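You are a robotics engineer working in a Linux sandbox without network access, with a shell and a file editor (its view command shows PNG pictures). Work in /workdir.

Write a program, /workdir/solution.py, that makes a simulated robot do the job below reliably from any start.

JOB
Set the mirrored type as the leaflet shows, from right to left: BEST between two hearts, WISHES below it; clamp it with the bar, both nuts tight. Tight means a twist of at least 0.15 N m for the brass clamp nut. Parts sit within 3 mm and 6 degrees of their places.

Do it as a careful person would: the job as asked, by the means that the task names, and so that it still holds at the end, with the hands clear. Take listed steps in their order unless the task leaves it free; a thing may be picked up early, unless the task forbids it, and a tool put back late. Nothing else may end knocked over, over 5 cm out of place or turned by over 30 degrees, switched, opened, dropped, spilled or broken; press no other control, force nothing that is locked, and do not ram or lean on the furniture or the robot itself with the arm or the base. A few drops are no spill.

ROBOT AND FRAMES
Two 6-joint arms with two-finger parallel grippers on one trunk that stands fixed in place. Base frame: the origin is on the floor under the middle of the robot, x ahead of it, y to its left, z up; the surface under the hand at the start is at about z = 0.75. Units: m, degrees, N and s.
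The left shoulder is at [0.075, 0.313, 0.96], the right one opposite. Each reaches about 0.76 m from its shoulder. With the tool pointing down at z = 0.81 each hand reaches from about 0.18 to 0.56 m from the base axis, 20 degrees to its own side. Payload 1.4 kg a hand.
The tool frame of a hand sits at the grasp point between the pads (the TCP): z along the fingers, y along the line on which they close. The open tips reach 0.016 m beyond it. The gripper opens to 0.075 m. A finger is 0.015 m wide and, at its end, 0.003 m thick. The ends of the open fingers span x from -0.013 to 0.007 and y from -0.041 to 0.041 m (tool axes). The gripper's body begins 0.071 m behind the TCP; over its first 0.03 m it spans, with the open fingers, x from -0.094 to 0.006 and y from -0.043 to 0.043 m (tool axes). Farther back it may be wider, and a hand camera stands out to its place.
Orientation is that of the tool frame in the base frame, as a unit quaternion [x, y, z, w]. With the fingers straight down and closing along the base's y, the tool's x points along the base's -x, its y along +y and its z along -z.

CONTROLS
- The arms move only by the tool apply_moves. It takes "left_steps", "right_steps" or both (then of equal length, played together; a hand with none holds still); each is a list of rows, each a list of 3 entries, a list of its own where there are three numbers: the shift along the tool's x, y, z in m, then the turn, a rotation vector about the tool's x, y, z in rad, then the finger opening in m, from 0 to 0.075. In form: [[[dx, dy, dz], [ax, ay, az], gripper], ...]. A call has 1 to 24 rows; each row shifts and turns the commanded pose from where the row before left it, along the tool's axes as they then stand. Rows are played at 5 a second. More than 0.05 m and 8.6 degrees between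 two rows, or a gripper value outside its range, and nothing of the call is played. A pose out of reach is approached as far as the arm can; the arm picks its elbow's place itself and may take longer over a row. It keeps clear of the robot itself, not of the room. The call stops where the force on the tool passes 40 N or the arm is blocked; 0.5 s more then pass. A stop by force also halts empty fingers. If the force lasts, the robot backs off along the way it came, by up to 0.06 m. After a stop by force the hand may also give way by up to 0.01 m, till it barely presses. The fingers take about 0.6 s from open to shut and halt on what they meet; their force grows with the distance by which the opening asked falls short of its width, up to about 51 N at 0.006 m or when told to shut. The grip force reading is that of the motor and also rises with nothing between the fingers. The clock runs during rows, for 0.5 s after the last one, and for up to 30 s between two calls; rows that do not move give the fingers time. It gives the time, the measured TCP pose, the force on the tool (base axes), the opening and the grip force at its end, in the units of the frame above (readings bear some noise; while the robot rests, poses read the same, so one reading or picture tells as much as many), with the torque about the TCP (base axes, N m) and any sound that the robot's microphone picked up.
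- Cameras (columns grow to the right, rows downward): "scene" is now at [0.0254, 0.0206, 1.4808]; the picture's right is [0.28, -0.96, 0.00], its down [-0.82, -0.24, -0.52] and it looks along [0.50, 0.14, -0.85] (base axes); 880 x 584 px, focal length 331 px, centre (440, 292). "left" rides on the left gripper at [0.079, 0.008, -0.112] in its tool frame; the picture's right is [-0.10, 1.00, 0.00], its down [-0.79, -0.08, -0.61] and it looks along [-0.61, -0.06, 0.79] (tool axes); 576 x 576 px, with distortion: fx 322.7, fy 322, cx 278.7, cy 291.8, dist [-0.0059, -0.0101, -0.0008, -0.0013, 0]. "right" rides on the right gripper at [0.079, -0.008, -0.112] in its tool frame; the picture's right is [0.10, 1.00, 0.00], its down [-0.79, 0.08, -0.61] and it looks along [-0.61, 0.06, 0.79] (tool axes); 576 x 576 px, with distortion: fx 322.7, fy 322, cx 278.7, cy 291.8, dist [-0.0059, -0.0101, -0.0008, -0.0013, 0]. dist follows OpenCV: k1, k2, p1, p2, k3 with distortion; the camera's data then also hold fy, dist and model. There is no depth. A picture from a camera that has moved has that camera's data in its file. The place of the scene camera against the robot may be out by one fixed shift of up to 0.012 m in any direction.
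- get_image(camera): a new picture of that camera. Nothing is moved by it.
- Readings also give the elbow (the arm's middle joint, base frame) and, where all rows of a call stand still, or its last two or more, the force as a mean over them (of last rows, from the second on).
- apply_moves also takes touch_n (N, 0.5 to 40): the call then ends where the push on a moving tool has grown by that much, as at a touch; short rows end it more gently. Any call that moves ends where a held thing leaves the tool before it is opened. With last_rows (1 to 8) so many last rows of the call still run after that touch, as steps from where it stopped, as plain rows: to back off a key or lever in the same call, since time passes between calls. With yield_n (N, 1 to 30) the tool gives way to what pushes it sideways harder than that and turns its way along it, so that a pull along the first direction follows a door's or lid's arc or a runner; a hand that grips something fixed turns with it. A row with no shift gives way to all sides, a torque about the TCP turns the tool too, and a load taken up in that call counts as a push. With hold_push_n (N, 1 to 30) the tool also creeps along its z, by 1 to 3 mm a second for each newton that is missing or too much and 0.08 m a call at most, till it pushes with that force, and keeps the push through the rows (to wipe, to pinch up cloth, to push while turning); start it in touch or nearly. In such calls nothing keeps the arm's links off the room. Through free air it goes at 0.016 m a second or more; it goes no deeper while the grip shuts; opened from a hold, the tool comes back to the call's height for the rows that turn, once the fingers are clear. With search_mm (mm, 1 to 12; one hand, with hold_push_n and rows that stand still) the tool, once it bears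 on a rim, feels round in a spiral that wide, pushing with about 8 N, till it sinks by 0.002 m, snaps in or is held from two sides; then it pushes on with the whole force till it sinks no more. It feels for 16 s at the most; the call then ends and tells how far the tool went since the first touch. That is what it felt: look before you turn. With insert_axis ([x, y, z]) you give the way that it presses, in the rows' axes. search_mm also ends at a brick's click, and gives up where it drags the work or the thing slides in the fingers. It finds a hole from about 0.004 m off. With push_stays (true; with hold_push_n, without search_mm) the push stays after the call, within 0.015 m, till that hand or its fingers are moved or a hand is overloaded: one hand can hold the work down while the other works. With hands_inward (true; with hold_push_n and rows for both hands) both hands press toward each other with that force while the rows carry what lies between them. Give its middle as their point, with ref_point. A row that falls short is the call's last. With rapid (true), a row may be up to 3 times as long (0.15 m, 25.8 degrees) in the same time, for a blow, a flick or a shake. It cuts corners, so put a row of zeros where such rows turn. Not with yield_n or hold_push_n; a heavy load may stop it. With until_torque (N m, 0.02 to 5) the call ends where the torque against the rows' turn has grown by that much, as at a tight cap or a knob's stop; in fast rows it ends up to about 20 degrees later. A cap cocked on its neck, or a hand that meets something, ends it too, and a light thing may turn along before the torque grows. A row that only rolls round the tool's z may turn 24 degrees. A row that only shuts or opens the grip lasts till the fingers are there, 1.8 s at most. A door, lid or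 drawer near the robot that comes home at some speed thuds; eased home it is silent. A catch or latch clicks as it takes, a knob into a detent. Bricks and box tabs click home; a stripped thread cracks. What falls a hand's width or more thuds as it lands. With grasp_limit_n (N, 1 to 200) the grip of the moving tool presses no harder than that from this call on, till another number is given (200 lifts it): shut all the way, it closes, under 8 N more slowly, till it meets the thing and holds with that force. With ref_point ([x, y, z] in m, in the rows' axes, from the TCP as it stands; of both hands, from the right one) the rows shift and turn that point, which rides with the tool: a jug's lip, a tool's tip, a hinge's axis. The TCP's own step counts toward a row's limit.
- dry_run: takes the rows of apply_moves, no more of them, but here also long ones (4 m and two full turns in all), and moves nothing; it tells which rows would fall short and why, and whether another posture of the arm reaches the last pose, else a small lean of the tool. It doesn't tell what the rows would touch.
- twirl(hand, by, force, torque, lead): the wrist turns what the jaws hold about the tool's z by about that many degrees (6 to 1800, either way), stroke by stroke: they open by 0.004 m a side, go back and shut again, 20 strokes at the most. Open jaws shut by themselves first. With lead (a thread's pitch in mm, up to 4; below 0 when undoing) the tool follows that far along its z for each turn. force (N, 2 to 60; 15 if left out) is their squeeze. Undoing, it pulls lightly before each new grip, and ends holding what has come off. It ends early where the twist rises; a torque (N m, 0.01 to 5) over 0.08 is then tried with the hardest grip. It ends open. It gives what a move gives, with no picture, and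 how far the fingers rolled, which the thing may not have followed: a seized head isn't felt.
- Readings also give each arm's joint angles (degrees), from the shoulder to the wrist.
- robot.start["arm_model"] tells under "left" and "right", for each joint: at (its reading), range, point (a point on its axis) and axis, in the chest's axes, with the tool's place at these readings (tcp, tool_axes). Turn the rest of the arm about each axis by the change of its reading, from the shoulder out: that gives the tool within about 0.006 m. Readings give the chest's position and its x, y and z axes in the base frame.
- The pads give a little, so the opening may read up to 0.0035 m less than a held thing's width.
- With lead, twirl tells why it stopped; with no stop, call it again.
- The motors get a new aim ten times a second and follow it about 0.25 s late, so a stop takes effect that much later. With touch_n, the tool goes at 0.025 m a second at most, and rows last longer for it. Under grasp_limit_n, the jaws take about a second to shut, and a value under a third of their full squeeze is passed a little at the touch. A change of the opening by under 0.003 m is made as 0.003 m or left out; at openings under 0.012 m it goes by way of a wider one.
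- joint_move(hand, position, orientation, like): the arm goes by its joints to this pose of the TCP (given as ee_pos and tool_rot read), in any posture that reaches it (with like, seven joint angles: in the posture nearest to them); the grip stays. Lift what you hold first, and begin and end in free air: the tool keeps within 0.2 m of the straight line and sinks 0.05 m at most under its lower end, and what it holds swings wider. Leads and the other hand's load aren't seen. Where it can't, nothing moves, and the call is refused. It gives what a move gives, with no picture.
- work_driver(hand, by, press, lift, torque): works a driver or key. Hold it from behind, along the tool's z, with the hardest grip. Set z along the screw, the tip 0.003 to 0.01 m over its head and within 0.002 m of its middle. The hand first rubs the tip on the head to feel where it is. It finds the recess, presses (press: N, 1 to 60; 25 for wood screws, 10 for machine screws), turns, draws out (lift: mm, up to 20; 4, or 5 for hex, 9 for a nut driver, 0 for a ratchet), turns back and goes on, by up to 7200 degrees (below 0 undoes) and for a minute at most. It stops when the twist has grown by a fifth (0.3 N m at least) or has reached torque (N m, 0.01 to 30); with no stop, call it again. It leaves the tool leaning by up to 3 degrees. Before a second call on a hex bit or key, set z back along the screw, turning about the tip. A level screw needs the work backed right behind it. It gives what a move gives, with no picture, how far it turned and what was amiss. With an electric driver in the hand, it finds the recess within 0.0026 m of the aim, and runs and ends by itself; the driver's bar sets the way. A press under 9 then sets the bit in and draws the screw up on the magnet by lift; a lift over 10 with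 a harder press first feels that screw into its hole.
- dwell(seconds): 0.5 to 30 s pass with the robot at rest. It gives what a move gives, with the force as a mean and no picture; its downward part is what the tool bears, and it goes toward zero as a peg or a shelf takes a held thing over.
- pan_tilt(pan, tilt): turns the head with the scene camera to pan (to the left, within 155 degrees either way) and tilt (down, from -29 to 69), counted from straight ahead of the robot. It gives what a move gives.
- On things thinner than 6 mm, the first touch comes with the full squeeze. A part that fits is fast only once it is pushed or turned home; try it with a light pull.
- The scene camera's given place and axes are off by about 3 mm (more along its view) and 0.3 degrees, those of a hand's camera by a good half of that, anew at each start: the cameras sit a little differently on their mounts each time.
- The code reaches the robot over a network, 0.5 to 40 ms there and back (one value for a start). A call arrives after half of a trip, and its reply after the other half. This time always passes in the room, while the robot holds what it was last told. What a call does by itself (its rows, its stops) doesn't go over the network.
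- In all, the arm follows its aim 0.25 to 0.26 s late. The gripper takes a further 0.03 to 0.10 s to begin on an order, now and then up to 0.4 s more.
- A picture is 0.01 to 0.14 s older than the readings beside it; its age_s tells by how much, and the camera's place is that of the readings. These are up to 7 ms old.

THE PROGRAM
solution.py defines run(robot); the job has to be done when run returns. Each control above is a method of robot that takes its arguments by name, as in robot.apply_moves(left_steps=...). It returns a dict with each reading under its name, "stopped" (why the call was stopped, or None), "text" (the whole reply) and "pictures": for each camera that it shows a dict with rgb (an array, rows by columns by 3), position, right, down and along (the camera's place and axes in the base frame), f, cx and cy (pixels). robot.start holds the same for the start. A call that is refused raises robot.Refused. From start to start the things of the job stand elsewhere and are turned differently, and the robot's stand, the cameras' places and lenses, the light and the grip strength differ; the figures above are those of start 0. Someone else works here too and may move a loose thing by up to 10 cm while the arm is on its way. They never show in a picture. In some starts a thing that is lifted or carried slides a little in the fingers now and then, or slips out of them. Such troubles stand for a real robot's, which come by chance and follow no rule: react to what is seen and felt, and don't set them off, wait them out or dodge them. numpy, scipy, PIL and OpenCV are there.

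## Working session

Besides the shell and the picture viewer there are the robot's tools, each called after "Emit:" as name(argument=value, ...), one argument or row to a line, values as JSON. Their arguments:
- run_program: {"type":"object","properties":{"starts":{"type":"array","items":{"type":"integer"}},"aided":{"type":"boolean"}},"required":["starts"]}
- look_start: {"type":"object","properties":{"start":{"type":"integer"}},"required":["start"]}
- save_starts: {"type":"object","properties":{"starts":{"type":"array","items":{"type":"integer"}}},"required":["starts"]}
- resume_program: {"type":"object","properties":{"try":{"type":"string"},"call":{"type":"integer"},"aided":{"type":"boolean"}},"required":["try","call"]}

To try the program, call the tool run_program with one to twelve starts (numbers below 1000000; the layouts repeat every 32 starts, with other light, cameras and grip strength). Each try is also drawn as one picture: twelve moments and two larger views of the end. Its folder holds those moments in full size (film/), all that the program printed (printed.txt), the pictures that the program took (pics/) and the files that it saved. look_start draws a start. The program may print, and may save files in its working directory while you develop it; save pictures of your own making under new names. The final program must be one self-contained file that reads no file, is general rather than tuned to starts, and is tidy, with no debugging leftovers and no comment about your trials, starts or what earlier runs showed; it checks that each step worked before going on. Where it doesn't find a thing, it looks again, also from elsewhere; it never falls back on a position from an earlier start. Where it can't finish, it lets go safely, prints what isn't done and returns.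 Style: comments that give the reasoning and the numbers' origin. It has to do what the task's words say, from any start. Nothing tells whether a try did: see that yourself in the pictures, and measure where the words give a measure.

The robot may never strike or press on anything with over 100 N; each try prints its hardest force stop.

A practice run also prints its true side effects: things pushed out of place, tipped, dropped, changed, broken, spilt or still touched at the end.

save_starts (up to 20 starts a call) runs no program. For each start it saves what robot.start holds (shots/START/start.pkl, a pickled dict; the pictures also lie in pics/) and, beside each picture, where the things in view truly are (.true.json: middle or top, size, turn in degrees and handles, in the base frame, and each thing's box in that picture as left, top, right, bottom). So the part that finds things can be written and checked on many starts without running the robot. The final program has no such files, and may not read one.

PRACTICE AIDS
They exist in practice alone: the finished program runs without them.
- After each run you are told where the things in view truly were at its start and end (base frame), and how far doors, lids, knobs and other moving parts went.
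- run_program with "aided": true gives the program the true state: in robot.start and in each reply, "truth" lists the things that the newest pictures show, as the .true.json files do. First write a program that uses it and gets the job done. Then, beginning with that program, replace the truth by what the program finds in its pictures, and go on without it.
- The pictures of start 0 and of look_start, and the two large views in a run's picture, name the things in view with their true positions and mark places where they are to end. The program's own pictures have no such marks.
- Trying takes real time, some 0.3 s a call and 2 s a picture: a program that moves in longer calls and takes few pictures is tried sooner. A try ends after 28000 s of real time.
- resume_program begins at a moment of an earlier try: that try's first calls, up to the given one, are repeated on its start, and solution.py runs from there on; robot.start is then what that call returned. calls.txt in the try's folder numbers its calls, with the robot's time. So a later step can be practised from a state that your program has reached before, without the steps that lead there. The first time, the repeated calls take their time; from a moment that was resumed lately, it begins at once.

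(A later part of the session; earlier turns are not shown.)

```bash
cd /workdir; cat src/a_geometry.py src/b_shapes.py src/e_parts.py src/f_world.py
```

```text
import collections
import copy
import itertools

import cv2
import numpy as np
from scipy.spatial.transform import Rotation

MM = 0.001
EX, EY, EZ = np.eye(3)
HANDS = ("left", "right")


class Failure(Exception):
    """A step didn't work."""


# ---------------------------------------------------------------- poses (4 x 4 matrices)

def pose(rot=None, pos=None):
    out = np.eye(4)
    if rot is not None:
        out[:3, :3] = rot
    if pos is not None:
        out[:3, 3] = pos
    return out


def inv(T):
    return pose(T[:3, :3].T, -T[:3, :3].T @ T[:3, 3])


def rotation(vector):
    return cv2.Rodrigues(np.asarray(vector, float))[0]


def rotvec(R):
    return Rotation.from_matrix(R).as_rotvec()


def about(axis, degrees):
    return rotation(np.asarray(axis, float) * np.radians(degrees))


def apply(T, points):
    return np.asarray(points) @ T[:3, :3].T + T[:3, 3]


def shifted(T, by):
    return pose(T[:3, :3], T[:3, 3] + by)


def unit(v):
    return v / (np.linalg.norm(v, axis=-1, keepdims=True) + 1e-12)


def distance(a, b):
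    """Between two poses' origins."""
    return float(np.linalg.norm(a[:3, 3] - b[:3, 3]))


def angle(a, b):
    """Between two poses' orientations, in degrees."""
    return float(np.degrees(np.arccos(np.clip((np.trace(a[:3, :3].T @ b[:3, :3]) - 1) / 2, -1, 1))))


def heading(v):
    return float(np.degrees(np.arctan2(v[1], v[0])))


def wrap(degrees):
    return (degrees + 180.0) % 360.0 - 180.0


def tool_down(yaw, pitch=0.0, roll=0.0):
    """Fingers down and the camera on the robot's side, then turned by yaw about the vertical.
    pitch turns about the closing line (above 0 the camera comes down), roll tips that line."""
    return about(EZ, yaw) @ about(EX, roll) @ about(EY, -pitch) @ np.diag([-1.0, 1.0, -1.0])


# ---------------------------------------------------------------- the arm
# Link lengths and ranges are those of robot.start["arm_model"]. The joints are counted so that
# both arms share one formula: 1 and 6 about +z, 2 to 4 about +y, 5 about +x.

ARM_BASE = {"left": np.array([0.06, 0.3, 0.96]), "right": np.array([0.06, -0.3, 0.96])}
SHOULDER_OUT, UPPER_ARM, FOREARM, WRIST_LINK = 0.02, 0.264, np.array([0.245, 0.06]), 0.074
WRIST_IN_TOOL = np.array([-0.044, 0.0, -0.1663])
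JOINT_LOW = np.radians([-145, -88, 2, -88, -88, -118])
JOINT_HIGH = np.radians([145, 118, 156, 88, 88, 118])      # the elbow less, as the hand would meet the arm
JOINT_AXES = np.array([EZ, EY, EY, EY, EX, EZ])
JOINT_ZERO = np.radians([0, 0, 90, 90, 0, 0])
LINKS = np.array([[0, 0, 0], [SHOULDER_OUT, 0, 0], [0, 0, UPPER_ARM], [FOREARM[0], 0, FOREARM[1]],
                  [0, 0, -WRIST_LINK], [0, 0, 0]])
FLANGE = pose(np.diag([-1.0, 1.0, -1.0]), [WRIST_IN_TOOL[0], 0.0, WRIST_IN_TOOL[2]])


def joint_frames(hand, q):
    T = pose(pos=ARM_BASE[hand])
    frames = []
    for link, axis, turn in zip(LINKS, JOINT_AXES, q - JOINT_ZERO):
        T = T @ pose(rotation(axis * turn), link)
        frames.append(T)
    return frames


def forward(hand, q):
    return joint_frames(hand, q)[-1] @ FLANGE


def inverse(hand, T):
    """Joint angles (elbow up) for tool poses of shape (..., 4, 4), and the room that is left in
    degrees to the nearest joint's end or to the stretched arm; below 0 is out of reach."""
    R = T[..., :3, :3]
    wrist = T[..., :3, 3] + R @ WRIST_IN_TOOL - ARM_BASE[hand]
    q1 = np.arctan2(wrist[..., 1], wrist[..., 0])
    out = np.stack([np.cos(q1), np.sin(q1), 0 * q1], -1)
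    side = np.stack([-np.sin(q1), np.cos(q1), 0 * q1], -1)
    z = R[..., 2]
    q5 = np.arcsin(np.clip((z * side).sum(-1), -1, 1))
    slope = np.arctan2(-(z * out).sum(-1), -z[..., 2])
    axis5 = out * np.cos(slope)[..., None] - EZ * np.sin(slope)[..., None]
    q6 = np.arctan2(-(R[..., 1] * axis5).sum(-1), -(R[..., 0] * axis5).sum(-1))
    r = np.hypot(wrist[..., 0], wrist[..., 1]) + WRIST_LINK * np.sin(slope) - SHOULDER_OUT
    h = wrist[..., 2] + WRIST_LINK * np.cos(slope)
    fore, span = np.hypot(*FOREARM), np.hypot(r, h)
    cosine = (span ** 2 - UPPER_ARM ** 2 - fore ** 2) / (2 * UPPER_ARM * fore)
    bend = np.arccos(np.clip(cosine, -1, 0.993))      # it stays 1 mm short of being stretched
    q2 = np.arctan2(r, h) - np.arctan2(fore * np.sin(bend), UPPER_ARM + fore * np.cos(bend))
    q3 = bend + np.arctan2(FOREARM[1], FOREARM[0])
    q = np.stack([q1, q2, q3, slope + np.pi - q2 - q3, q5, q6], -1)
    room = np.degrees(np.minimum(q - JOINT_LOW, JOINT_HIGH - q).min(-1))
    # A nearly stretched arm is ill-conditioned: 1 mm of spare span counts as 1 degree of room.
    return q, np.minimum(room, (UPPER_ARM + fore - span) / MM)


def read_pose(reply, hand):
    return pose(Rotation.from_quat(reply[hand + "_tool_rot"]).as_matrix(), reply[hand + "_ee_pos"])


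def between(a, b, share):
    """The pose that lies this share of the way from a to b."""
    turn = rotvec(a[:3, :3].T @ b[:3, :3])
    return pose(a[:3, :3] @ rotation(turn * share), a[:3, 3] + share * (b[:3, 3] - a[:3, 3]))
# ---------------------------------------------------------------- solid shapes
# A box is a pose and three half sizes.

def box(low, high, unit_length=MM):
    low, high = np.array(low) * unit_length, np.array(high) * unit_length
    return pose(pos=(low + high) / 2), np.abs(high - low) / 2


def placed(T, boxes):
    return [(T @ frame, half) for frame, half in boxes]


SIGNS = np.array(list(itertools.product((-1, 1), repeat=3)))


def corners(boxes):
    return np.concatenate([apply(frame, SIGNS * half) for frame, half in boxes])


def gaps(points, boxes, limit=0.03):
    """Each point's distance from the nearest box, below 0 inside one, and no more than limit."""
    flat = points.reshape(-1, 3)
    out = np.full(len(flat), limit)
    x, y, z = np.ascontiguousarray(flat.T)
    for frame, half in boxes:
        middle, span = frame[:3, 3], np.abs(frame[:3, :3]) @ half + limit
        near = np.flatnonzero((np.abs(y - middle[1]) < span[1]) & (z < middle[2] + span[2]))
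        near = near[np.abs(x[near] - middle[0]) < span[0]]
        if len(near):
            beyond = np.abs((flat[near] - middle) @ frame[:3, :3]) - half
            gap = np.linalg.norm(np.maximum(beyond, 0), axis=1) + np.minimum(beyond.max(1), 0)
            out[near] = np.minimum(out[near], gap)
    return out.reshape(points.shape[:-1])


def in_sight(points, eye, boxes):
    """Which points an eye, or eyes of shape (n, 1, 3), see past the boxes. Points on a box's
    surface count as outside it."""
    seen = True
    for frame, half in boxes:
        start, way = apply(inv(frame), points), (eye - points) @ frame[:3, :3] + 1e-9
        a, b = (0.1 * MM - half - start) / way, (half - 0.1 * MM - start) / way
        low, high = np.minimum(a, b), np.maximum(a, b)
        enter = np.maximum(np.maximum(low[..., 0], low[..., 1]), low[..., 2])
        leave = np.minimum(np.minimum(high[..., 0], high[..., 1]), high[..., 2])
        seen = seen & ((enter > leave) | (leave < 0) | (enter > 1))
    return seen


# A finger as the other hand's camera shows it, in mm and tool axes: at each z, how far it reaches
# back along x and how thick it is. Its front edge is straight, at x = 7.
FINGER = np.array([[-62, -90, 25], [-50, -90, 24], [-36, -70, 18], [-22, -45, 12], [-12, -34, 7], [0, -21, 5], [17, -4, 2.5]])
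FINGER_FRONT = 7


def finger_points(gap, side, levels):
    points = []
    for z in levels:
        back, thick = (np.interp(z, FINGER[:, 0], FINGER[:, k]) for k in (1, 2))
        for x in np.linspace(back, FINGER_FRONT, int((FINGER_FRONT - back) / (7 if z > -20 else 14)) + 2):
            points += [[x * MM, side * (gap / 2 + y * MM), z * MM] for y in (0, thick)]
    return np.array(points)


def gripper_points(gap):
    """Points on the outside of the hand, and for each the distance that it should keep."""
    fingers = np.concatenate([finger_points(gap, side, (17, 11, 4, -4, -12, -22, -36, -50)) for side in (-1, 1)])
    body = [(x, y, z) for x in np.linspace(-94, 7, 5) for y in (-45, -15, 15, 45) for z in (-55, -85)]
    wrist = [(-44 + 36 * np.cos(a), 36 * np.sin(a), z) for a in np.arange(8) * np.pi / 4 for z in (-130, -195)]
    camera = [(x, y, z) for x, z in ((92, -105), (74, -108), (104, -128), (45, -112)) for y in (-20, 0, 20)]
    points = np.concatenate([fingers, np.array(body + wrist + camera) * MM])
    # The tips are steered by sight; farther up, an error of 2 degrees in the hand's lean adds to that.
    return points, np.minimum(1.5 * MM + 0.035 * np.linalg.norm(points - [0, 0, 0.017], axis=1), 6 * MM)
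# ---------------------------------------------------------------- the loose parts
# Sizes (mm) were fitted to close pictures. A block's frame lies in its middle: z toward the letter,
# x the letter's up. Its foot sticks out along x, and the bar clamps it there.

FOOT_TOP, BODY_TOP, LETTER_TOP, FOOT_HALF, BODY_HALF, WIDTH_HALF = -7, 14.1, 15, 14.9, 11, 10

# The mirrored letters as traced from above, "right,up" in mm; further outlines are holes.
LETTERS = {
    "heart": ["0,5 -2,6.8 -4.5,7.6 -7.2,6.3 -8.65,3.35 -7.8,.4 0,-7.6 7.8,.4 8.65,3.35 7.2,6.3 4.5,7.6 2,6.8"],
    "B": ["8.2,9.4 -2,9.4 -5.4,8.3 -6.9,6.2 -7.1,4 -6.3,2.1 -4.4,.6 -7,-.9 -8.2,-3.3 -8.1,-5.5 -7,-7.4 -5,-8.7 "
          "-2.2,-9.4 8.2,-9.4", "4.4,1.8 -.8,1.8 -2.7,2.5 -3.3,4.2 -2.8,5.9 -1,6.6 4.4,6.6",
          "4.4,-6.6 -1.6,-6.6 -3.6,-5.8 -4.4,-3.8 -3.7,-1.8 -1.8,-1 4.4,-1"],
    "E": ["7.7,9.4 -7.1,9.4 -7.1,6.6 3.8,6.6 3.8,1.6 -6.3,1.6 -6.3,-1.3 3.8,-1.3 3.8,-6.6 -7.7,-6.6 -7.7,-9.4 7.7,-9.4"],
    "S": ["-1.5,9.4 -4.2,8.8 -6.4,7.1 -7.3,4.9 -3.8,4.4 -2.1,6.4 .9,6.8 2.8,6.2 3.6,4.4 2.5,2.7 -3.9,1 -6.3,-.4 "
          "-7.8,-3 -7.4,-6.2 -5.7,-8.1 -3.2,-9.2 1.9,-9.4 5,-8.5 7,-6.8 8,-4.6 4.4,-4 2.6,-6.3 -.6,-6.7 -3.3,-5.8 "
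          "-4.1,-3.9 -2.6,-2 3.2,-.5 5.6,.7 7.2,3.3 6.8,6.6 5.1,8.3 2.3,9.3"],
    "T": ["8.1,9.4 -8.1,9.4 -8.1,6.6 -1.9,6.6 -1.9,-9.4 1.9,-9.4 1.9,6.6 8.1,6.6"],
    "W": ["-8.8,9.4 -5.4,-9.4 -2.4,-9.4 0,4.5 2.4,-9.4 5.4,-9.4 8.8,9.4 6.2,9.4 3.8,-4.5 1.3,9.4 -1.3,9.4 -3.8,-4.5 "
          "-6.2,9.4"],
    "I": ["1.9,9.4 -1.9,9.4 -1.9,-9.4 1.9,-9.4"],
    "H": ["-4.2,9.4 -8,9.4 -8,-9.4 -4.2,-9.4 -4.2,-1.25 4.2,-1.25 4.2,-9.4 8,-9.4 8,9.4 4.2,9.4 4.2,1.9 -4.2,1.9"],
    "A": ["2.2,9.4 -2.2,9.4 -8.8,-9.4 -5.2,-9.4 -3.6,-4.6 3.6,-4.6 5.2,-9.4 8.8,-9.4", "0,6 2.5,-1.7 -2.5,-1.7"],
    "F": ["6.9,9.4 -7,9.4 -7,6.5 3.1,6.5 3.1,.4 -6.7,.4 -6.7,-2.5 3.1,-2.5 3.1,-9.4 6.9,-9.4"],
    "N": ["8,9.4 3.6,9.4 -4.6,-4.4 -4.6,9.4 -8,9.4 -8,-9.4 -3.5,-9.4 4.6,4.6 4.6,-9.4 8,-9.4"],
}
OUTLINES = {name: [np.array([[float(up), -float(right), LETTER_TOP] for right, up in (p.split(",") for p in text.split())]) * MM
                   for text in texts] for name, texts in LETTERS.items()}
LETTER_EDGES = {name: np.concatenate([edge_points(outline, DARKER, 2 * MM) for outline in outlines])
                for name, outlines in OUTLINES.items()}
HALF_TURN, FLIP = pose(about(EZ, 180)), pose(about(EX, 180))


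def ring(radius, z, count, kind=ANY):
    turn = np.arange(count) * 2 * np.pi / count
    c, s, flat = np.cos(turn), np.sin(turn), 0 * turn
    return np.column_stack([c * radius * MM, s * radius * MM, flat + z * MM, np.sign(z) * -s, np.sign(z) * c, flat, flat + kind])


def block_outline(step):
    profile = [(FOOT_HALF, -15), (FOOT_HALF, FOOT_TOP), (BODY_HALF, FOOT_TOP), (BODY_HALF, BODY_TOP)]
    profile += [(-x, z) for x, z in reversed(profile)]
    ends = np.array([[(x, y, z) for x, z in profile] for y in (-WIDTH_HALF, WIDTH_HALF)]) * MM
    return np.concatenate([edge_points(end, ANY, step, trim=0.8 * MM) for end in ends]
                          + [edge_points(pair, ANY, step, False, 1 * MM) for pair in zip(*ends)])


# Two faces that the fingers can take: the closing line, the faces' middle and distance, the lean about
# that line from which the part safely falls into its first stance, how far beside the middle the
# fingers may lie, and the cost of a poor hold.
Jaw = collections.namedtuple("Jaw", "closing middle width lean aside cost")


class Part:
    """A loose thing. Its kind gives
    shape, hull:  its boxes and its outermost points;
    fine, coarse: its edges;
    warmth:       the least log(red / blue) that it shows under any light;
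    stances:      how it can lie, each with the turn after which it looks the same;
    jaws, depths: where it is gripped, and how far the fingertips pass a jaw's middle, the best first;
    asides, tips: how far they lie beside it, and by how much the closing line may be tipped."""

    glyph, evidence, merit, home = None, 0.0, 1.0, False
    asides, tips = (0, 3, -3), (0,)
    screens = ()      # boxes that may hide some of it

    def __init__(self, T):
        self.pose = T

    @property
    def boxes(self):
        return placed(self.pose, self.shape)

    @property
    def name(self):
        return (self.glyph + " " if self.glyph else "") + type(self).__name__.lower()

    @property
    def ready(self):
        """Whether enough is known about how it lies for it to go home in one grip."""
        return self.pose[2, 2] > np.cos(np.radians(4))

    @classmethod
    def visible(cls, edges, eye):
        return in_sight(edges[:, :3], eye, cls.shape)

    def own_edges(self, eye):
        return self.fine[self.visible(self.fine, eye)]

    def edges(self, eye):
        """Those that show to an eye at this place in the part's frame."""
        own = self.own_edges(eye)
        return own[in_sight(own[:, :3], eye, placed(inv(self.pose), self.screens))] if self.screens else own


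class Block(Part):
    shape = [box((-FOOT_HALF, -WIDTH_HALF, -15), (FOOT_HALF, WIDTH_HALF, FOOT_TOP)),
             box((-BODY_HALF, -WIDTH_HALF, -15), (BODY_HALF, WIDTH_HALF, BODY_TOP))]
    hull = corners(shape)
    fine, coarse, warmth = block_outline(2 * MM), block_outline(4.5 * MM), 0.25
    # Upright, on its T-shaped side, on its front (leaning on foot and top edge), on its letter.
    stances = [(np.eye(3), 180), (about(EX, 90), 360), (about(EY, 100.4), 360), (about(EX, 180), 180)]
    # It tips over at 35 degrees about x and at 46 about y.
    jaws = [Jaw(EX, 3.6 * EZ, 22, 20, 9, 0), Jaw(EY, 0 * EZ, 20, 30, 3, 0), Jaw(EZ, 0 * EZ, 30, 0, 3, 0.5),
            Jaw(EX, -11 * EZ, 29.8, 20, 3, 0.4)]
    depths, asides = (7, 3, 0), (0, 3, -3, 6, -6, -9)

    @property
    def ready(self):
        return self.glyph is not None

    def own_edges(self, eye):
        own = super().own_edges(eye)
        if self.glyph is None or unit(eye - EZ * LETTER_TOP * MM)[2] < 0.3:
            return own
        # The letter is raised and dark all over: on the camera's side its outline is that of its base.
        letter = LETTER_EDGES[self.glyph].copy()
        letter[(np.cross(letter[:, 3:6], EZ) * (eye - letter[:, :3])).sum(1) > 0, 2] = BODY_TOP * MM
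        # The face's own rim is so close to the letter that the two would be mistaken from afar.
        return np.concatenate([own[(own[:, 2] < (BODY_TOP - 0.1) * MM) | (np.linalg.norm(eye) < 0.165)], letter])


class Nut(Part):
    """A knurled disc of 24 mm, with its axis along z. Four boxes stand in for it. It is 10 mm high with
    the collar on its underside, and takes the thread only with that collar down."""
    shape = [(pose(about(EZ, turn)), np.array([11.1, 4.6, 5]) * MM) for turn in (0, 45, 90, 135)]
    hull = np.concatenate([ring(12, z, 24)[:, :3] for z in (-5, 5)])
    fine = np.concatenate([ring(11.15, 5, 36), ring(11.6, -2.3, 36), ring(3.1, 5, 12), ring(3.1, -5, 12)])
    coarse, warmth = fine[::2], 0.8
    stances = [(np.eye(3), 0), (about(EX, 180), 0), (about(EX, 90), 360)]
    jaws, depths = [Jaw(about(EZ, turn) @ EX, 0 * EZ, 24, 40, 3, 0) for turn in range(0, 180, 15)], (3, 1, -1)
    rise = 0.0      # mm that the fingers keep higher when they turn it, after they have met the bar
    twists = ()     # N m, as read while it was turned

    @property
    def twist(self):
        """What it has withstood three times."""
        return sorted((0.0, 0.0, 0.0, *self.twists))[-3]

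    def weigh(self, evidence):
        """Adds evidence that the frame's z points away from the collar. Returns the frame's turn that makes it so."""
        total = np.clip(self.evidence + evidence, -6, 6)
        self.evidence = abs(total)
        return FLIP if total < 0 else np.eye(4)

    @classmethod
    def visible(cls, edges, eye):
        way = unit(eye - edges[:, :3])
        from_side = (way[..., :2] * unit(edges[:, :2])).sum(-1) > 0
        return (way[..., 2] * np.sign(edges[:, 2]) > 0.15) | (from_side & (np.hypot(*edges[:, :2].T) > 5 * MM))


BAR_GRIP = 92      # from the bar's middle; the fingers have room only beyond the rows' ends, at 70
OTHER_END = pose(about(EZ, 180), [0, -2 * BAR_GRIP * MM, 0])


def bar_outline():
    """Only the rounded ends tell where the bar lies lengthwise, so their points lie closer. The holes
    are left out, as their two rims are mistaken for each other."""
    end = np.array([(9.45, 116.7), (8.6, 118.8), (6.45, 119.7), (-6.45, 119.7), (-8.6, 118.8), (-9.45, 116.7)])
    edges = []
    for sign, z in itertools.product((1, -1), (-3.8, 3.8)):
        rim = np.column_stack([sign * np.vstack([end, -end[0]]) - [0, BAR_GRIP], np.full(7, z)]) * MM
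        edges += [edge_points(rim[:6], ANY, 1 * MM, False), edge_points(rim[5:], ANY, 4 * MM, False)]
    return np.concatenate(edges)


class Bar(Part):
    """240 by 19 by 8 mm, less its bevels. Its frame lies where it is gripped, y toward the nearer end."""
    shape = [box((-9.45, -119.7 - BAR_GRIP, -3.8), (9.45, 119.7 - BAR_GRIP, 3.8))]
    hull = np.array([(x, y - BAR_GRIP, z) for x in (-10, 10) for y in range(-120, 121, 10) for z in (-4, 4)]) * MM
    fine = coarse = bar_outline()
    stances = [(np.eye(3), 360)]
    # It may lie so far ahead that only a hand that leans forward reaches it.
    jaws, depths, asides, tips = [Jaw(EX, 0 * EZ, 19.2, 0, 0, 0)], (4, 2), (0,), (0, 4, -4, 8, -8, 12, -12, 16, -16, 20, -20)
# ---------------------------------------------------------------- what stands on the desk

class World:
    """The parts, and the fixed things as they were measured from the chase's top, in mm."""

    def __init__(self, chase):
        self.chase, self.parts = chase, []
        self.seen = chase      # as a hand's camera last showed it; the loose board may creep a little
        self.unseen = []       # where parts may lie that aren't known yet
        self.doubts = []       # where a part was thought to be that a close look didn't bear out
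        desk, board, studs = ((z - CHASE_Z) / MM for z in (DESK_Z, BOARD_Z, STUD_TOP_Z))
        self.ground = placed(chase, [box((-600, -900, -200), (600, 900, desk)), box((-65, -330, -200), (125, 330, board))])
        self.studs = placed(chase, [box((-3, y - 3, 0), (3, y + 3, studs)) for y in (-STUD_Y / MM, STUD_Y / MM)])
        brackets = [box((26 * x, 105 * y, -50), (53 * x, 133 * y, 0)) for x in (-1, 1) for y in (-1, 1)]
        self.frame = placed(chase, brackets + [box((-45, -125, -50), (45, 125, 0))])
        # Behind the board: the leaflet, which leans back by 28 degrees, a box, an organiser and pens.
        leaflet = placed(pose(about(EY, 28), [0.135, 0, desk * MM]), [box((0, 172, -50), (100, 600, 305))])
        self.behind = placed(chase, leaflet + [box((225, -70, -50), (500, 172, 70)), box((178, -240, -50), (500, -140, 85)),
                                               box((205, -700, -50), (500, -70, 150))])
        self.rests = placed(chase, [box((78, y - 5, board), (114, y + 5, -4)) for y in (-60, 60)])
        # What shows edges in a picture without being a loose part: solid things, and the outlines of
        # the board and of the desk's front, and the board's label.
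        self.scenery = (self.studs + self.rests + placed(chase, [box((-54, -134, board), (54, 134, 0)),
                                                                 box((-61, 248, board), (-46, 325, board))]))
        outlines = [rectangle(0.095, 0.33, z * MM, 0.03) for z in (board, desk)] + [rectangle(0.3, 0.9, desk * MM, 0.045)]
        self.lines = [apply(chase, np.linspace(a, b, 30)) for outline in outlines for a, b in zip(outline, np.roll(outline, 1, 0))]

    @property
    def type(self):
        """The blocks that are set, by pocket."""
        return {part.pocket: part for part in self.parts if isinstance(part, Block) and part.home}

    @property
    def type_boxes(self):
        return [one for k in self.type for one in placed(self.seen @ seat(k), Block.shape)]

    def floor(self, points):
        """The height of what lies under each point."""
        local = apply(inv(self.chase), points)[..., :2]

        def within(middle, half):
            return (np.abs(local - middle[:2]) < half).all(-1)

        on_type = np.any([within(POCKETS[k], 0.012) for k in self.type] + [within(EZ, 0)], 0)
        return np.select([on_type, within(EZ, CHASE_HALF), within(0.03 * EX, (0.095, 0.33))], [TYPE_TOP_Z, CHASE_Z, BOARD_Z], DESK_Z)

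    def boxes(self, but=()):
        return (self.ground + self.studs + self.rests + self.frame + self.behind + self.unseen
                + [one for part in self.parts if part not in but for one in part.boxes])

    def clearance(self, tools, gap, but=(), carried=None, limit=0.03):
        """For each of the tool poses (n, 4, 4), the least distance that the hand has to spare.
        carried are further points in tool axes."""
        points, keep = gripper_points(gap)
        if carried is not None:
            points, keep = np.concatenate([points, carried]), np.append(keep, np.full(len(carried), 2 * MM))
        spread = points @ tools[:, :3, :3].transpose(0, 2, 1) + tools[:, None, :3, 3]
        return (gaps(spread, self.boxes(but), limit) - keep).min(1)
```

```bash
cd /workdir; cat src/g_hand.py src/k_plan.py
```

```text
# ---------------------------------------------------------------- one arm with its hand and camera

OPEN = 0.075
ROW_SHIFT, ROW_TURN = 0.045, 8.0      # a little under what a row may hold
CALL_ROWS = 24
BODY_ROW = 385                        # from here down a hand's camera shows the gripper's body
TRAVEL_MARGIN = 0.012                 # a moving arm lags and cuts corners by about a centimetre
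FIRST_JOINT_LAG = np.radians(0.12)    # how far it stops short, from its readings
JOINT_SPRINGS = np.array([80, 80, 80, 10, 10, 10.0])      # N m a radian: force readings over the joints' lag
# dry_run refuses poses in which the hand's outermost points come nearer to the chest than this.
CHEST_FRONT, CHEST_HALF = 0.14, 0.40
BULK = np.array([(104, 0, -128), (92, 0, -105), (-94, 45, -55), (-94, -45, -55), (-44, 45, -130), (-44, -45, -130),
                 (-80, 0, -195), (-8, 0, -195)]) * MM


def nudge(x):
    return pose(rotation(x[3:6]), x[:3])


def hide_hand(view, gap, levels=((17, 0, -12), (-12, -22, -36, -62))):
    for side, part in itertools.product((-1, 1), levels):
        view.hide(apply(view.tool, finger_points(gap, side, part)), 4)


class Hand:
    """Takes and gives true poses. The readings differ from these by the joints' offsets and a
    shift of the arm's base, which are fitted to pictures of the chase."""

    # Expected sizes: offsets of the six joints, the base's shift and turn, the camera's on its mount.
    ERROR_SIGMA = np.concatenate([np.radians([0.8, 0.8, 0.8, 4, 4, 4]), loose(15, 0.7), loose(1.2, 0.2)])

    def __init__(self, robot, name):
        self.robot, self.name = robot, name
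        self.side = 1.0 if name == "left" else -1.0
        self.reply = robot.start
        self.command = read_pose(robot.start, name)
        self.blank = View(robot.start["pictures"][name], BODY_ROW)      # for its lens and what the hand hides
        self.blank.tool = self.command
        hide_hand(self.blank, OPEN)
        self.mount = inv(self.command) @ self.blank.given
        self.errors = np.zeros(18)
        self.samples = []
        self.gap = OPEN
        self.margin = 0.05
        self.bias = np.zeros(6)       # shift and turn of the command that bring the tool to its aim
        self.part = self.grip = None  # what the hand holds, and the tool's pose in that part's frame
        self.width = 0.0              # of that part between the fingers
        self.felt = False             # whether its range from the camera is known by touch
        self.failures = []            # tool poses at which it has failed to take a part
        self.parking, self.parked = pose(tool_down(-20 * self.side), [0.27, 0.44 * self.side, 0.93]), False

    # ---- true poses and readings

    def base(self, errors):
        origin = pose(pos=ARM_BASE[self.name])
        return origin @ nudge(errors[6:12]) @ inv(origin)

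    def true_pose(self, q, errors=None):
        errors = self.errors if errors is None else errors
        return self.base(errors) @ forward(self.name, q + errors[:6])

    def joints(self, T):
        """The readings that put the tool at true poses (..., 4, 4), and the room to the arm's limits."""
        q, room = inverse(self.name, inv(self.base(self.errors)) @ T)
        q = q - self.errors[:6]
        return q, np.minimum(room, np.degrees(np.minimum(q - JOINT_LOW, JOINT_HIGH - q).min(-1)))

    def room(self, T):
        """Also to the robot's own body, for which 3 mm count as a degree, and to the end of the real
        arm's reach, which the readings don't show. The errors cancel within 2 mm straight ahead of the
        shoulder, so what is left of them there is the shift of the head camera's frame."""
        points = BULK @ np.swapaxes(T[..., :3, :3], -1, -2) + T[..., None, :3, 3]
        ahead = np.maximum(points[..., 0] - CHEST_FRONT, np.abs(points[..., 1]) - CHEST_HALF).min(-1)
        middle = pose(tool_down(0), ARM_BASE[self.name] + [0.39, 0, -0.11])
        shift = (self.true_pose(inverse(self.name, middle)[0]) - middle) * [0, 0, 0, 1]
        return np.min([self.joints(T)[1], inverse(self.name, T - shift)[1], ahead / (3 * MM)], 0)

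    @property
    def q(self):
        return inverse(self.name, read_pose(self.reply, self.name))[0]

    @property
    def pose(self):
        return self.true_pose(self.q)

    @property
    def aim(self):
        """The true pose that is commanded."""
        return self.true_pose(inverse(self.name, self.command)[0])

    @property
    def camera_in_tool(self):
        return self.mount @ nudge(self.errors[12:])

    @property
    def opening(self):
        return self.reply[self.name + "_finger_gap"]

    @property
    def holding(self):
        return self.part is not None and abs(self.opening - self.width) < 5 * MM

    def look(self):
        view = View(self.robot.get_image(camera=self.name)["pictures"][self.name], BODY_ROW)
        view.q = inverse(self.name, view.given @ inv(self.mount))[0]
        view.tool = self.true_pose(view.q)
        view.camera = view.tool @ self.camera_in_tool
        hide_hand(view, self.opening)
        return view

    def learn(self, view, seen, chase):
        """Refits the errors, given that the chase showed at the pose seen in this view."""
        self.samples.append((view.q, inv(view.camera) @ seen))

        def misses(errors):
            mount, out = self.mount @ nudge(errors[12:]), []
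            for q, local in self.samples:
                off = inv(chase) @ self.true_pose(q, errors) @ mount @ local
                # The joints' play leaves about 1 mm and 0.25 degrees that no fixed error explains.
                out.append(np.concatenate([off[:3, 3] / MM, cv2.Rodrigues(off[:3, :3])[0].ravel() / np.radians(0.25)]))
            return np.array(out)

        for _ in range(3):
            miss = misses(self.errors)
            jacobian = np.stack([(misses(self.errors + 1e-5 * d) - miss).ravel() / 1e-5 for d in np.eye(18)], 1)
            weight = np.repeat(1 / (1 + (miss ** 2).mean(1) / 4), 6) if len(miss) > 3 else np.ones(miss.size)
            self.errors = self.errors - np.linalg.solve(
                (jacobian.T * weight) @ jacobian + np.diag(self.ERROR_SIGMA ** -2),
                (jacobian.T * weight) @ miss.ravel() + self.errors / self.ERROR_SIGMA ** 2)

    # ---- moving

    def line(self, start, end, shift=ROW_SHIFT, turn=ROW_TURN):
        """The joints' readings along a straight way, one set a row."""
        count = int(max(1, np.ceil(distance(start, end) / shift), np.ceil(angle(start, end) / turn)))
        return list(self.joints(np.array([between(start, end, (k + 1) / count) for k in range(count)]))[0])

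    def swing(self, a, b):
        """Rows in which each joint turns evenly from readings a to b, which never leaves the reach."""
        poses = [forward(self.name, a + (b - a) * k / 8) for k in range(9)]
        steps = list(zip(poses, poses[1:]))
        count = max(8 * max(max(distance(*s) / ROW_SHIFT, angle(*s) / ROW_TURN) for s in steps),
                    np.degrees(np.abs(b - a)[:4]).max() / ROW_TURN)
        count = int(np.ceil(count - 1e-3))
        return [a + (b - a) * (k + 1) / count for k in range(count)]

    def play(self, path, gap=None):
        """Plays joint readings as rows; a plain number among them is a row that only sets the opening.
        A stop is a failure."""
        self.gap, self.parked = self.gap if gap is None else gap, False
        steps, last = [], self.command
        for item in path if len(path) else [self.gap]:
            if np.isscalar(item):
                self.gap = item
                steps.append((None, item))
                continue
            T = forward(self.name, item)
            count = int(max(1, np.ceil(distance(last, T) / 0.049), np.ceil(angle(last, T) / 8.4)))
            steps += [(between(last, T, (k + 1) / count), self.gap) for k in range(count)]
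            last = T
        for first in range(0, len(steps), CALL_ROWS):
            rows, command = [], self.command
            for T, opening in steps[first:first + CALL_ROWS]:
                # Rows are rounded here, so that the command that is kept is the one that is played.
                step = np.eye(4) if T is None else inv(command) @ T
                shift, turn = step[:3, 3].round(4), rotvec(step[:3, :3]).round(3)
                rows.append([shift.tolist(), turn.tolist(), float(opening)])
                command = command @ pose(rotation(turn), shift)
            self.reply = self.robot.apply_moves(**{self.name + "_steps": rows})
            self.command = command
            why = self.reply["stopped"]
            if why or "out of reach" in self.reply["text"]:
                dbg('   STOP', why, self.reply[self.name + '_ft_torque'], '' if why else self.reply['text'][250:700])
                self.resync()
                # A wrist that lags under a twist is reported as out of reach, too; then it still arrives.
                if not why and distance(command, self.command) < 0.015 and angle(command, self.command) < 5:
                    continue
                # A part that has just been let go may still be reported as leaving the fingers.
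                if why and "left the tool" in why and self.part is None and self.gap > 0:
                    ahead = [q for q in path if not np.isscalar(q)]
                    return self.play(ahead[np.argmin([np.abs(q - self.q).max() for q in ahead]):] if ahead else [])
                raise Failure(f"the {self.name} hand was stopped: {why or 'a pose was out of its reach'}")

    def resync(self):
        """After a stop of either arm the robot's command isn't known; this sets it to where the tool is."""
        self.command = read_pose(self.reply, self.name)
        try:
            self.reply = self.robot.joint_move(hand=self.name, position=list(self.reply[self.name + "_ee_pos"]),
                                               orientation=list(self.reply[self.name + "_tool_rot"]),
                                               like=list(self.reply[self.name + "_joint angles"]))
        except self.robot.Refused:
            pass

    def go(self, T, gap=None, shift=ROW_SHIFT):
        self.play(self.line(self.aim, T, shift), gap)

    def biased(self, T):
        return pose(rotation(self.bias[3:]) @ T[:3, :3], T[:3, 3] + self.bias[:3])

    def steer(self, T, gap=None, shift=0.01, by_way_of=()):
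        """Goes to T in free air and learns the bias of the command. Weight and friction leave the
        tool up to a centimetre off, by much the same in steps of one direction. Returns how far
        over T the tool has come to rest."""
        stops = [self.aim] + [self.biased(stop) for stop in (*by_way_of, T)]
        path = [q for a, b in zip(stops, stops[1:]) for q in self.line(a, b, shift)]
        if by_way_of:
            path.insert(0, gap)
        else:      # the first joint hardly moves on the way down, so it is led by its friction's angle
            path[-1][0] += FIRST_JOINT_LAG * np.tanh((self.joints(T)[0][0] - self.q[0]) / np.radians(0.1))
        self.play(path, gap)
        now = self.pose
        self.bias = self.bias + 0.7 * np.concatenate([T[:3, 3] - now[:3, 3], rotvec(T[:3, :3] @ now[:3, :3].T)])
        return now[2, 3] - T[2, 3]

    def bearing(self, T, point, force):
        """The command with which the tool stays at T while it presses with this force at this point."""
        q = self.joints(self.biased(T))[0]
        frames = joint_frames(self.name, q + self.errors[:6])
        torques = [(frame[:3, :3] @ axis) @ np.cross(point - frame[:3, 3], force) for frame, axis in zip(frames, JOINT_AXES)]
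        return q + torques / JOINT_SPRINGS

    def raised(self, T, by, ahead):
        """Higher up and farther ahead, but drawn in toward the shoulder as far as the reach asks for."""
        inward = unit((ARM_BASE[self.name] - T[:3, 3]) * [1, 1, 0])
        ahead = np.clip(ahead - T[0, 3], 0, 0.1)
        options = np.array([shifted(T, by * (EZ + pull * inward) + ahead * EX) for pull in (0.0, 0.2, 0.5, 1.0)])
        return options[np.argmax(np.minimum(self.room(options), 8))]

    def route(self, T, world, gap):
        """The lowest way to T that keeps the margin, or else the one that comes nearest to it."""
        start, best = self.aim, (-np.inf, None)
        carried = None if self.part is None else apply(inv(self.grip), self.part.hull)
        low = min(start[2, 3], T[2, 3])
        for rise, ahead in itertools.product((0.0, 0.025, 0.05, 0.08, 0.12), (0.0, 0.36)):
            ends = [self.raised(end, max(0.0, rise - 0.7 * (end[2, 3] - low)), ahead) for end in (start, T)]
            stops = self.joints(np.array([start] + ends + [T]))[0]
            fine = np.concatenate([np.linspace(a, b, 2 + int(np.degrees(np.abs(b - a) * [3, 3, 3, 2, 2, 1]).max() / 5))
                                   for a, b in zip(stops, stops[1:])])
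            tools = np.array([self.true_pose(q) for q in fine])
            spare = world.clearance(tools, gap, carried=carried, limit=self.margin + 0.01)
            # Near its ends the way can't have more room than the ends themselves.
            steps = [np.linalg.norm(tools[:, :3, 3] - end[:3, 3], axis=1) for end in (start, T)]
            wanted = np.minimum(self.margin, np.minimum(spare[0] + 0.2 * steps[0], spare[-1] + 0.2 * steps[1]) - 2 * MM)
            room = self.room(np.concatenate([tools, ends]))
            merit = min(0.0, (spare - wanted).min(), (room.min() - min(4, room[0] - 0.5, self.room(T) - 0.5)) * MM)
            if merit > best[0]:
                best = merit, [q for a, b in zip(stops, stops[1:]) for q in self.swing(a, b)]
            if best[0] == 0:
                break
        if best[0] < -0.6 * self.margin:
            raise Failure(f"there is no free way for the {self.name} hand")
        return best[1]

    def travel(self, T, world, gap=None):
        wide = self.opening if self.part is not None else max(self.gap, self.gap if gap is None else gap)
        self.bias = np.zeros(6)
        self.play(self.route(T, world, wide), gap)

    def park(self, world):
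        if not self.parked:
            self.travel(self.parking, world)
            self.parked = True

    def viewpoint(self, target, R, away, lead=25.0):
        """The tool pose at which the camera sees the target from that far, lead degrees off the
        fingers' line; about 25 puts it in the free part of the picture, above the fingertips."""
        sight = R @ np.array([-np.sin(np.radians(lead)), 0.0, np.cos(np.radians(lead))])
        return pose(R, target - away * sight - R @ self.mount[:3, 3])
# ---------------------------------------------------------------- choosing grips and stopovers
# A part that lies on its side, points the wrong way or is on the wrong arm's side can't go home in
# one grip. It is then put down on the free desk in front of the board and taken anew.

HOVER = 0.045          # from here a grip is looked at; it clears a block of 30 mm
GRIP_STEP = 10         # degrees between the grips round one closing line
TIP = 17 * MM          # from the TCP to the fingertips
SLACK = 12 * MM        # how much wider than a part the fingers come down


def upward(tools):
    """The steepest way up that keeps a part between the open fingers."""
    closing = tools[..., :3, 1]
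    return unit(EZ - closing * closing[..., 2:])


def lifted(tools, by):
    tools = tools.copy()
    tools[..., :3, 3] += by * upward(tools)
    return tools


def finger_room(tools, gap, boxes):
    """The distance between the fingers' ends, taken closely, and the boxes."""
    fingers = np.concatenate([finger_points(gap, side, range(17, -14, -3)) for side in (-1, 1)])
    return gaps(fingers @ np.swapaxes(tools[..., :3, :3], -1, -2) + tools[..., None, :3, 3], boxes, 0.01).min(-1)


class Grips:
    """All grips on one kind of part: tool poses in its frame by jaw, turn and variant."""

    def __init__(self, kind):
        jaws = [jaw._replace(closing=sign * jaw.closing) for sign in (1, -1) for jaw in kind.jaws]
        variants = list(itertools.product(enumerate(kind.depths), kind.asides, kind.tips))
        self.usual = len(kind.asides) * len(kind.tips)      # the second depth, square and in the middle
        self.tools = np.zeros((len(jaws), 360 // GRIP_STEP, len(variants), 4, 4))
        self.costs = np.zeros(self.tools.shape[:3])
        self.widths, self.leans = np.array([jaw.width * MM for jaw in jaws]), np.array([jaw.lean for jaw in jaws])
        for j, jaw in enumerate(jaws):
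            for k in range(self.tools.shape[1]):
                approach = about(jaw.closing, k * GRIP_STEP) @ (-EZ if jaw.closing[2] == 0 else EX)
                T = pose(np.stack([np.cross(jaw.closing, approach), jaw.closing, approach], 1), jaw.middle * MM)
                self.tools[j, k] = [pose(about(EY, tip)) @ T @ pose(pos=[aside * MM, 0, depth * MM - TIP])
                                    for (_, depth), aside, tip in variants]
            # The fingers must not meet the part anywhere but on those faces, as on a block's foot.
            clear = finger_room(self.tools[j], self.widths[j] + (6 + 0.1 * max(kind.tips)) * MM, kind.shape) > 2.8 * MM
            self.costs[j] = np.where(clear & [abs(aside) <= jaw.aside for _, aside, _ in variants], jaw.cost, np.inf)
        self.costs += [0.12 * rank ** 1.5 + 0.02 * abs(aside) + 0.3 * (abs(aside) > 6) + 0.03 * abs(tip) for (rank, _), aside, tip in variants]


GRIPS = {kind: Grips(kind) for kind in (Block, Nut, Bar)}


def strain(hand, tools, lean=52, rise=HOVER):
    """The cost of reaching these tool poses from that far above; one more grip would cost 1."""
    cost = np.full(tools.shape[:-2], np.inf)
    steep = tools[..., 2, 2] < -np.cos(np.radians(lean))
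    room = np.minimum(hand.room(tools[steep]), hand.room(lifted(tools[steep], rise)) + 3)
    cost[steep] = np.where(room > 6, 0.8 * np.clip((22 - room) / 16, 0, 1) ** 2 + 0.4 * (1 + tools[steep][:, 2, 2]), np.inf)
    return cost


def obliqueness(hand, tools):
    """The sine of the angle between the vertical and the camera's sight to the fingertips. A picture
    tells a held part's range only to 2 mm, and this share of that goes sideways."""
    return np.sqrt(1 - (tools[..., 2, :3] @ unit(hand.mount[:3, 3] - TIP * EZ)) ** 2)


def crowding(world, tools, gap, part):
    """The cost of what stands near these tool poses and the way down to them."""
    spare = np.min([world.clearance(lifted(tools, by), gap, [part], limit=0.012) for by in (0, 0.012, 0.026, HOVER)], 0)
    return np.where(spare > 0, 0.6 * np.clip(1 - spare / (4 * MM), 0, 1) ** 2, np.inf)


def grip_costs(hands, world, part, T, slack=SLACK, besides=0.0, rise=HOVER):
    """For the part at pose T, by hand, jaw, turn and variant, on top of the costs besides."""
    grips = GRIPS[type(part)]
    tools = T @ grips.tools
    costs = np.array([strain(hand, tools, rise=rise) for hand in hands]) + grips.costs + besides
    for j, width in enumerate(grips.widths):
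        open_to = np.isfinite(costs[:, j]).any(0)
        if open_to.any():
            costs[:, j, open_to] += crowding(world, tools[j, open_to], width + slack, part)
    return costs


def stopovers(world, part, count=10):
    """Poses in which the part could be put down, at the freest spots, and what each costs."""
    spots = desk_grid(world.chase, (-0.18, -0.12), (-0.27, 0.27))
    others = np.array([other.pose[:2, 3] for other in world.parts if other is not part] + [[0, 0]])
    length = [0, 0.2 if isinstance(part, Bar) else 0]
    near = np.linalg.norm(np.maximum(np.abs(spots[:, None, :2] - others) - length, 0), axis=2).min(1)
    crowd = np.where(near > 0.045, np.clip((0.11 - near) / 0.06, 0, 1) ** 2, np.inf)
    order = crowd + np.abs(spots[:, 1] - world.chase[1, 3])
    poses, costs = [], []
    for _ in range(count):
        best = order.argmin()
        order = order + 0.3 * np.exp(-(np.linalg.norm(spots - spots[best], axis=1) / 0.04) ** 2)
        if isinstance(part, Nut):
            turns = [(about(EX, flip), 0.0) for flip in (0, 180)]
            turns += [(about(EZ, yaw) @ about(EX, 90), 0.3) for yaw in range(0, 360, 30)]      # halfway in turning it over
        elif isinstance(part, Bar):
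            turns = [(world.chase[:3, :3] @ about(EZ, yaw), 0.0) for yaw in (0, 180)]
        else:
            stances = [(np.eye(3), 0.0)] + [(about(axis, sign * tilt), 0.3) for axis, tilt in ((EX, 90), (EY, 100.4)) for sign in (1, -1)]
            turns = [(about(EZ, yaw) @ stance, cost) for stance, cost in stances for yaw in range(0, 360, 30)]
        poses += [resting(part, R, spots[best], DESK_Z) for R, _ in turns]
        costs += [crowd[best] + cost for _, cost in turns]
    return np.array(poses), np.array(costs)


class Move:
    """One grip. The fingers come down at approach, wider than the part by slack, and turn it square to
    them, which gives grip. The part goes home if stopover is None, else it is let go at release to lie there."""

    def __init__(self, cost, hand, approach, grip, width, slack=SLACK, stopover=None, release=None):
        self.cost, self.hand, self.approach, self.grip, self.width, self.slack = cost, hand, approach, grip, width, slack
        self.stopover, self.release = stopover, release


def taking_costs(hands, world, part):
    """Of each grip on the part as it lies, and the slack for it. In a narrow gap the fingers come down
    with half of that. Where a hand has failed before, another grip is preferred."""
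    wide, narrow = (grip_costs(hands, world, part, part.pose, SLACK / share) + share for share in (1, 2))
    costs, tools = np.minimum(wide, narrow), part.pose @ GRIPS[type(part)].tools
    for h, hand in enumerate(hands):
        for T in hand.failures:
            alike = np.exp(4 * ((tools[..., :3, :3] * T[:3, :3]).sum((-1, -2)) - 3))      # a third at 30 degrees
            costs[h] += 0.5 * alike * (np.linalg.norm(tools[..., :3, 3] - T[:3, 3], axis=-1) < 0.025)
    return costs, np.where(narrow < wide, SLACK / 2, SLACK)


def plan(hands, world, part, homing, direct=True):
    """The first move of the cheapest sequence; homing gives the cost of going home with each grip.
    Only a block whose letter is known may go home from another stance than upright."""
    grips = GRIPS[type(part)]
    squared = np.repeat(grips.tools[:, :, ::len(part.tips)], len(part.tips), 2)
    # Once a nut is in the hand, any of its jaws may be counted as any other.
    alike = np.eye(len(grips.widths), dtype=bool) | isinstance(part, Nut)
    places, place_costs = stopovers(world, part)
    upright = np.abs(places[:, 2, 2]) > 0.99
    # At a stopover only the reach and the desk are weighed at first, for one variant of each grip.
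    tools = places[:, None, None] @ grips.tools[:, :, grips.usual]
    points, keep = gripper_points(0.035)
    above = np.array([(T[..., 2, :3] @ points[::3].T - keep[::3]).min(-1) + T[..., 2, 3] > DESK_Z - 2 * MM for T in tools])
    there = np.array([np.where(above, strain(hand, tools), np.inf) for hand in hands], np.float32)
    # Letting go with a lean is like holding the part by a neighbouring turn of the same jaw.
    steps = np.arange(-4, 5)
    limits = np.where(upright[:, None], grips.leans, np.minimum(grips.leans, GRIP_STEP))[..., None]
    leaning = np.array([np.roll(there, -step, -1) + place_costs[:, None, None]
                        + np.where(abs(step) * GRIP_STEP <= limits, 0.5 * (step * GRIP_STEP / (limits + 1)) ** 2, np.inf)
                        for step in steps], np.float32)
    putting, there = leaning.min(0), there + grips.costs.min(-1) + 1
    remaining = np.where(upright | (part.glyph is not None), (there + homing.min(-1)[:, None]).min((0, 2, 3)), np.inf)
    for _ in range(3):
        onward = (putting + remaining[:, None, None]).min(1)
        onward = np.stack([onward[:, same].min(1) for same in alike], 1)
        remaining = np.minimum(remaining, (there + onward[:, None]).min((0, 2, 3)))

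    taking, slack = taking_costs(hands, world, part)
    costs = taking + homing + (0 if direct and part.ready else np.inf)
    h, j, k, v = np.unravel_index(costs.argmin(), costs.shape)
    best = Move(costs.min(), hands[h], grips.tools[j, k, v], squared[j, k, v], grips.widths[j], slack[h, j, k, v])
    bounds = taking + onward[..., None]
    for h, j, k, v in zip(*np.unravel_index(np.argsort(bounds, None)[:80], bounds.shape)):
        if bounds[h, j, k, v] >= best.cost - 0.05:
            break
        ahead, grip = np.where(alike[j], leaning[:, h, :, :, k] + remaining[:, None], np.inf), squared[j, k, v]
        s, p, i = np.unravel_index(np.argsort(ahead, None)[:16], ahead.shape)
        lying, releases = (np.array([resting(part, T[:3, :3] @ grip[:3, :3].T, spot, DESK_Z) for T, spot in zip(ends, places[p, :3, 3])])
                           for ends in (tools[p, i, k], tools[p, i, (k + steps[s]) % tools.shape[2]]))
        costs = taking[h, j, k, v] + ahead[s, p, i] + crowding(world, releases @ grip, grips.widths[j] + SLACK, part)
        if costs.min() < best.cost:
            best = Move(costs.min(), hands[h], grips.tools[j, k, v], grip, grips.widths[j], slack[h, j, k, v],
                        lying[costs.argmin()], releases[costs.argmin()])
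    return best
```

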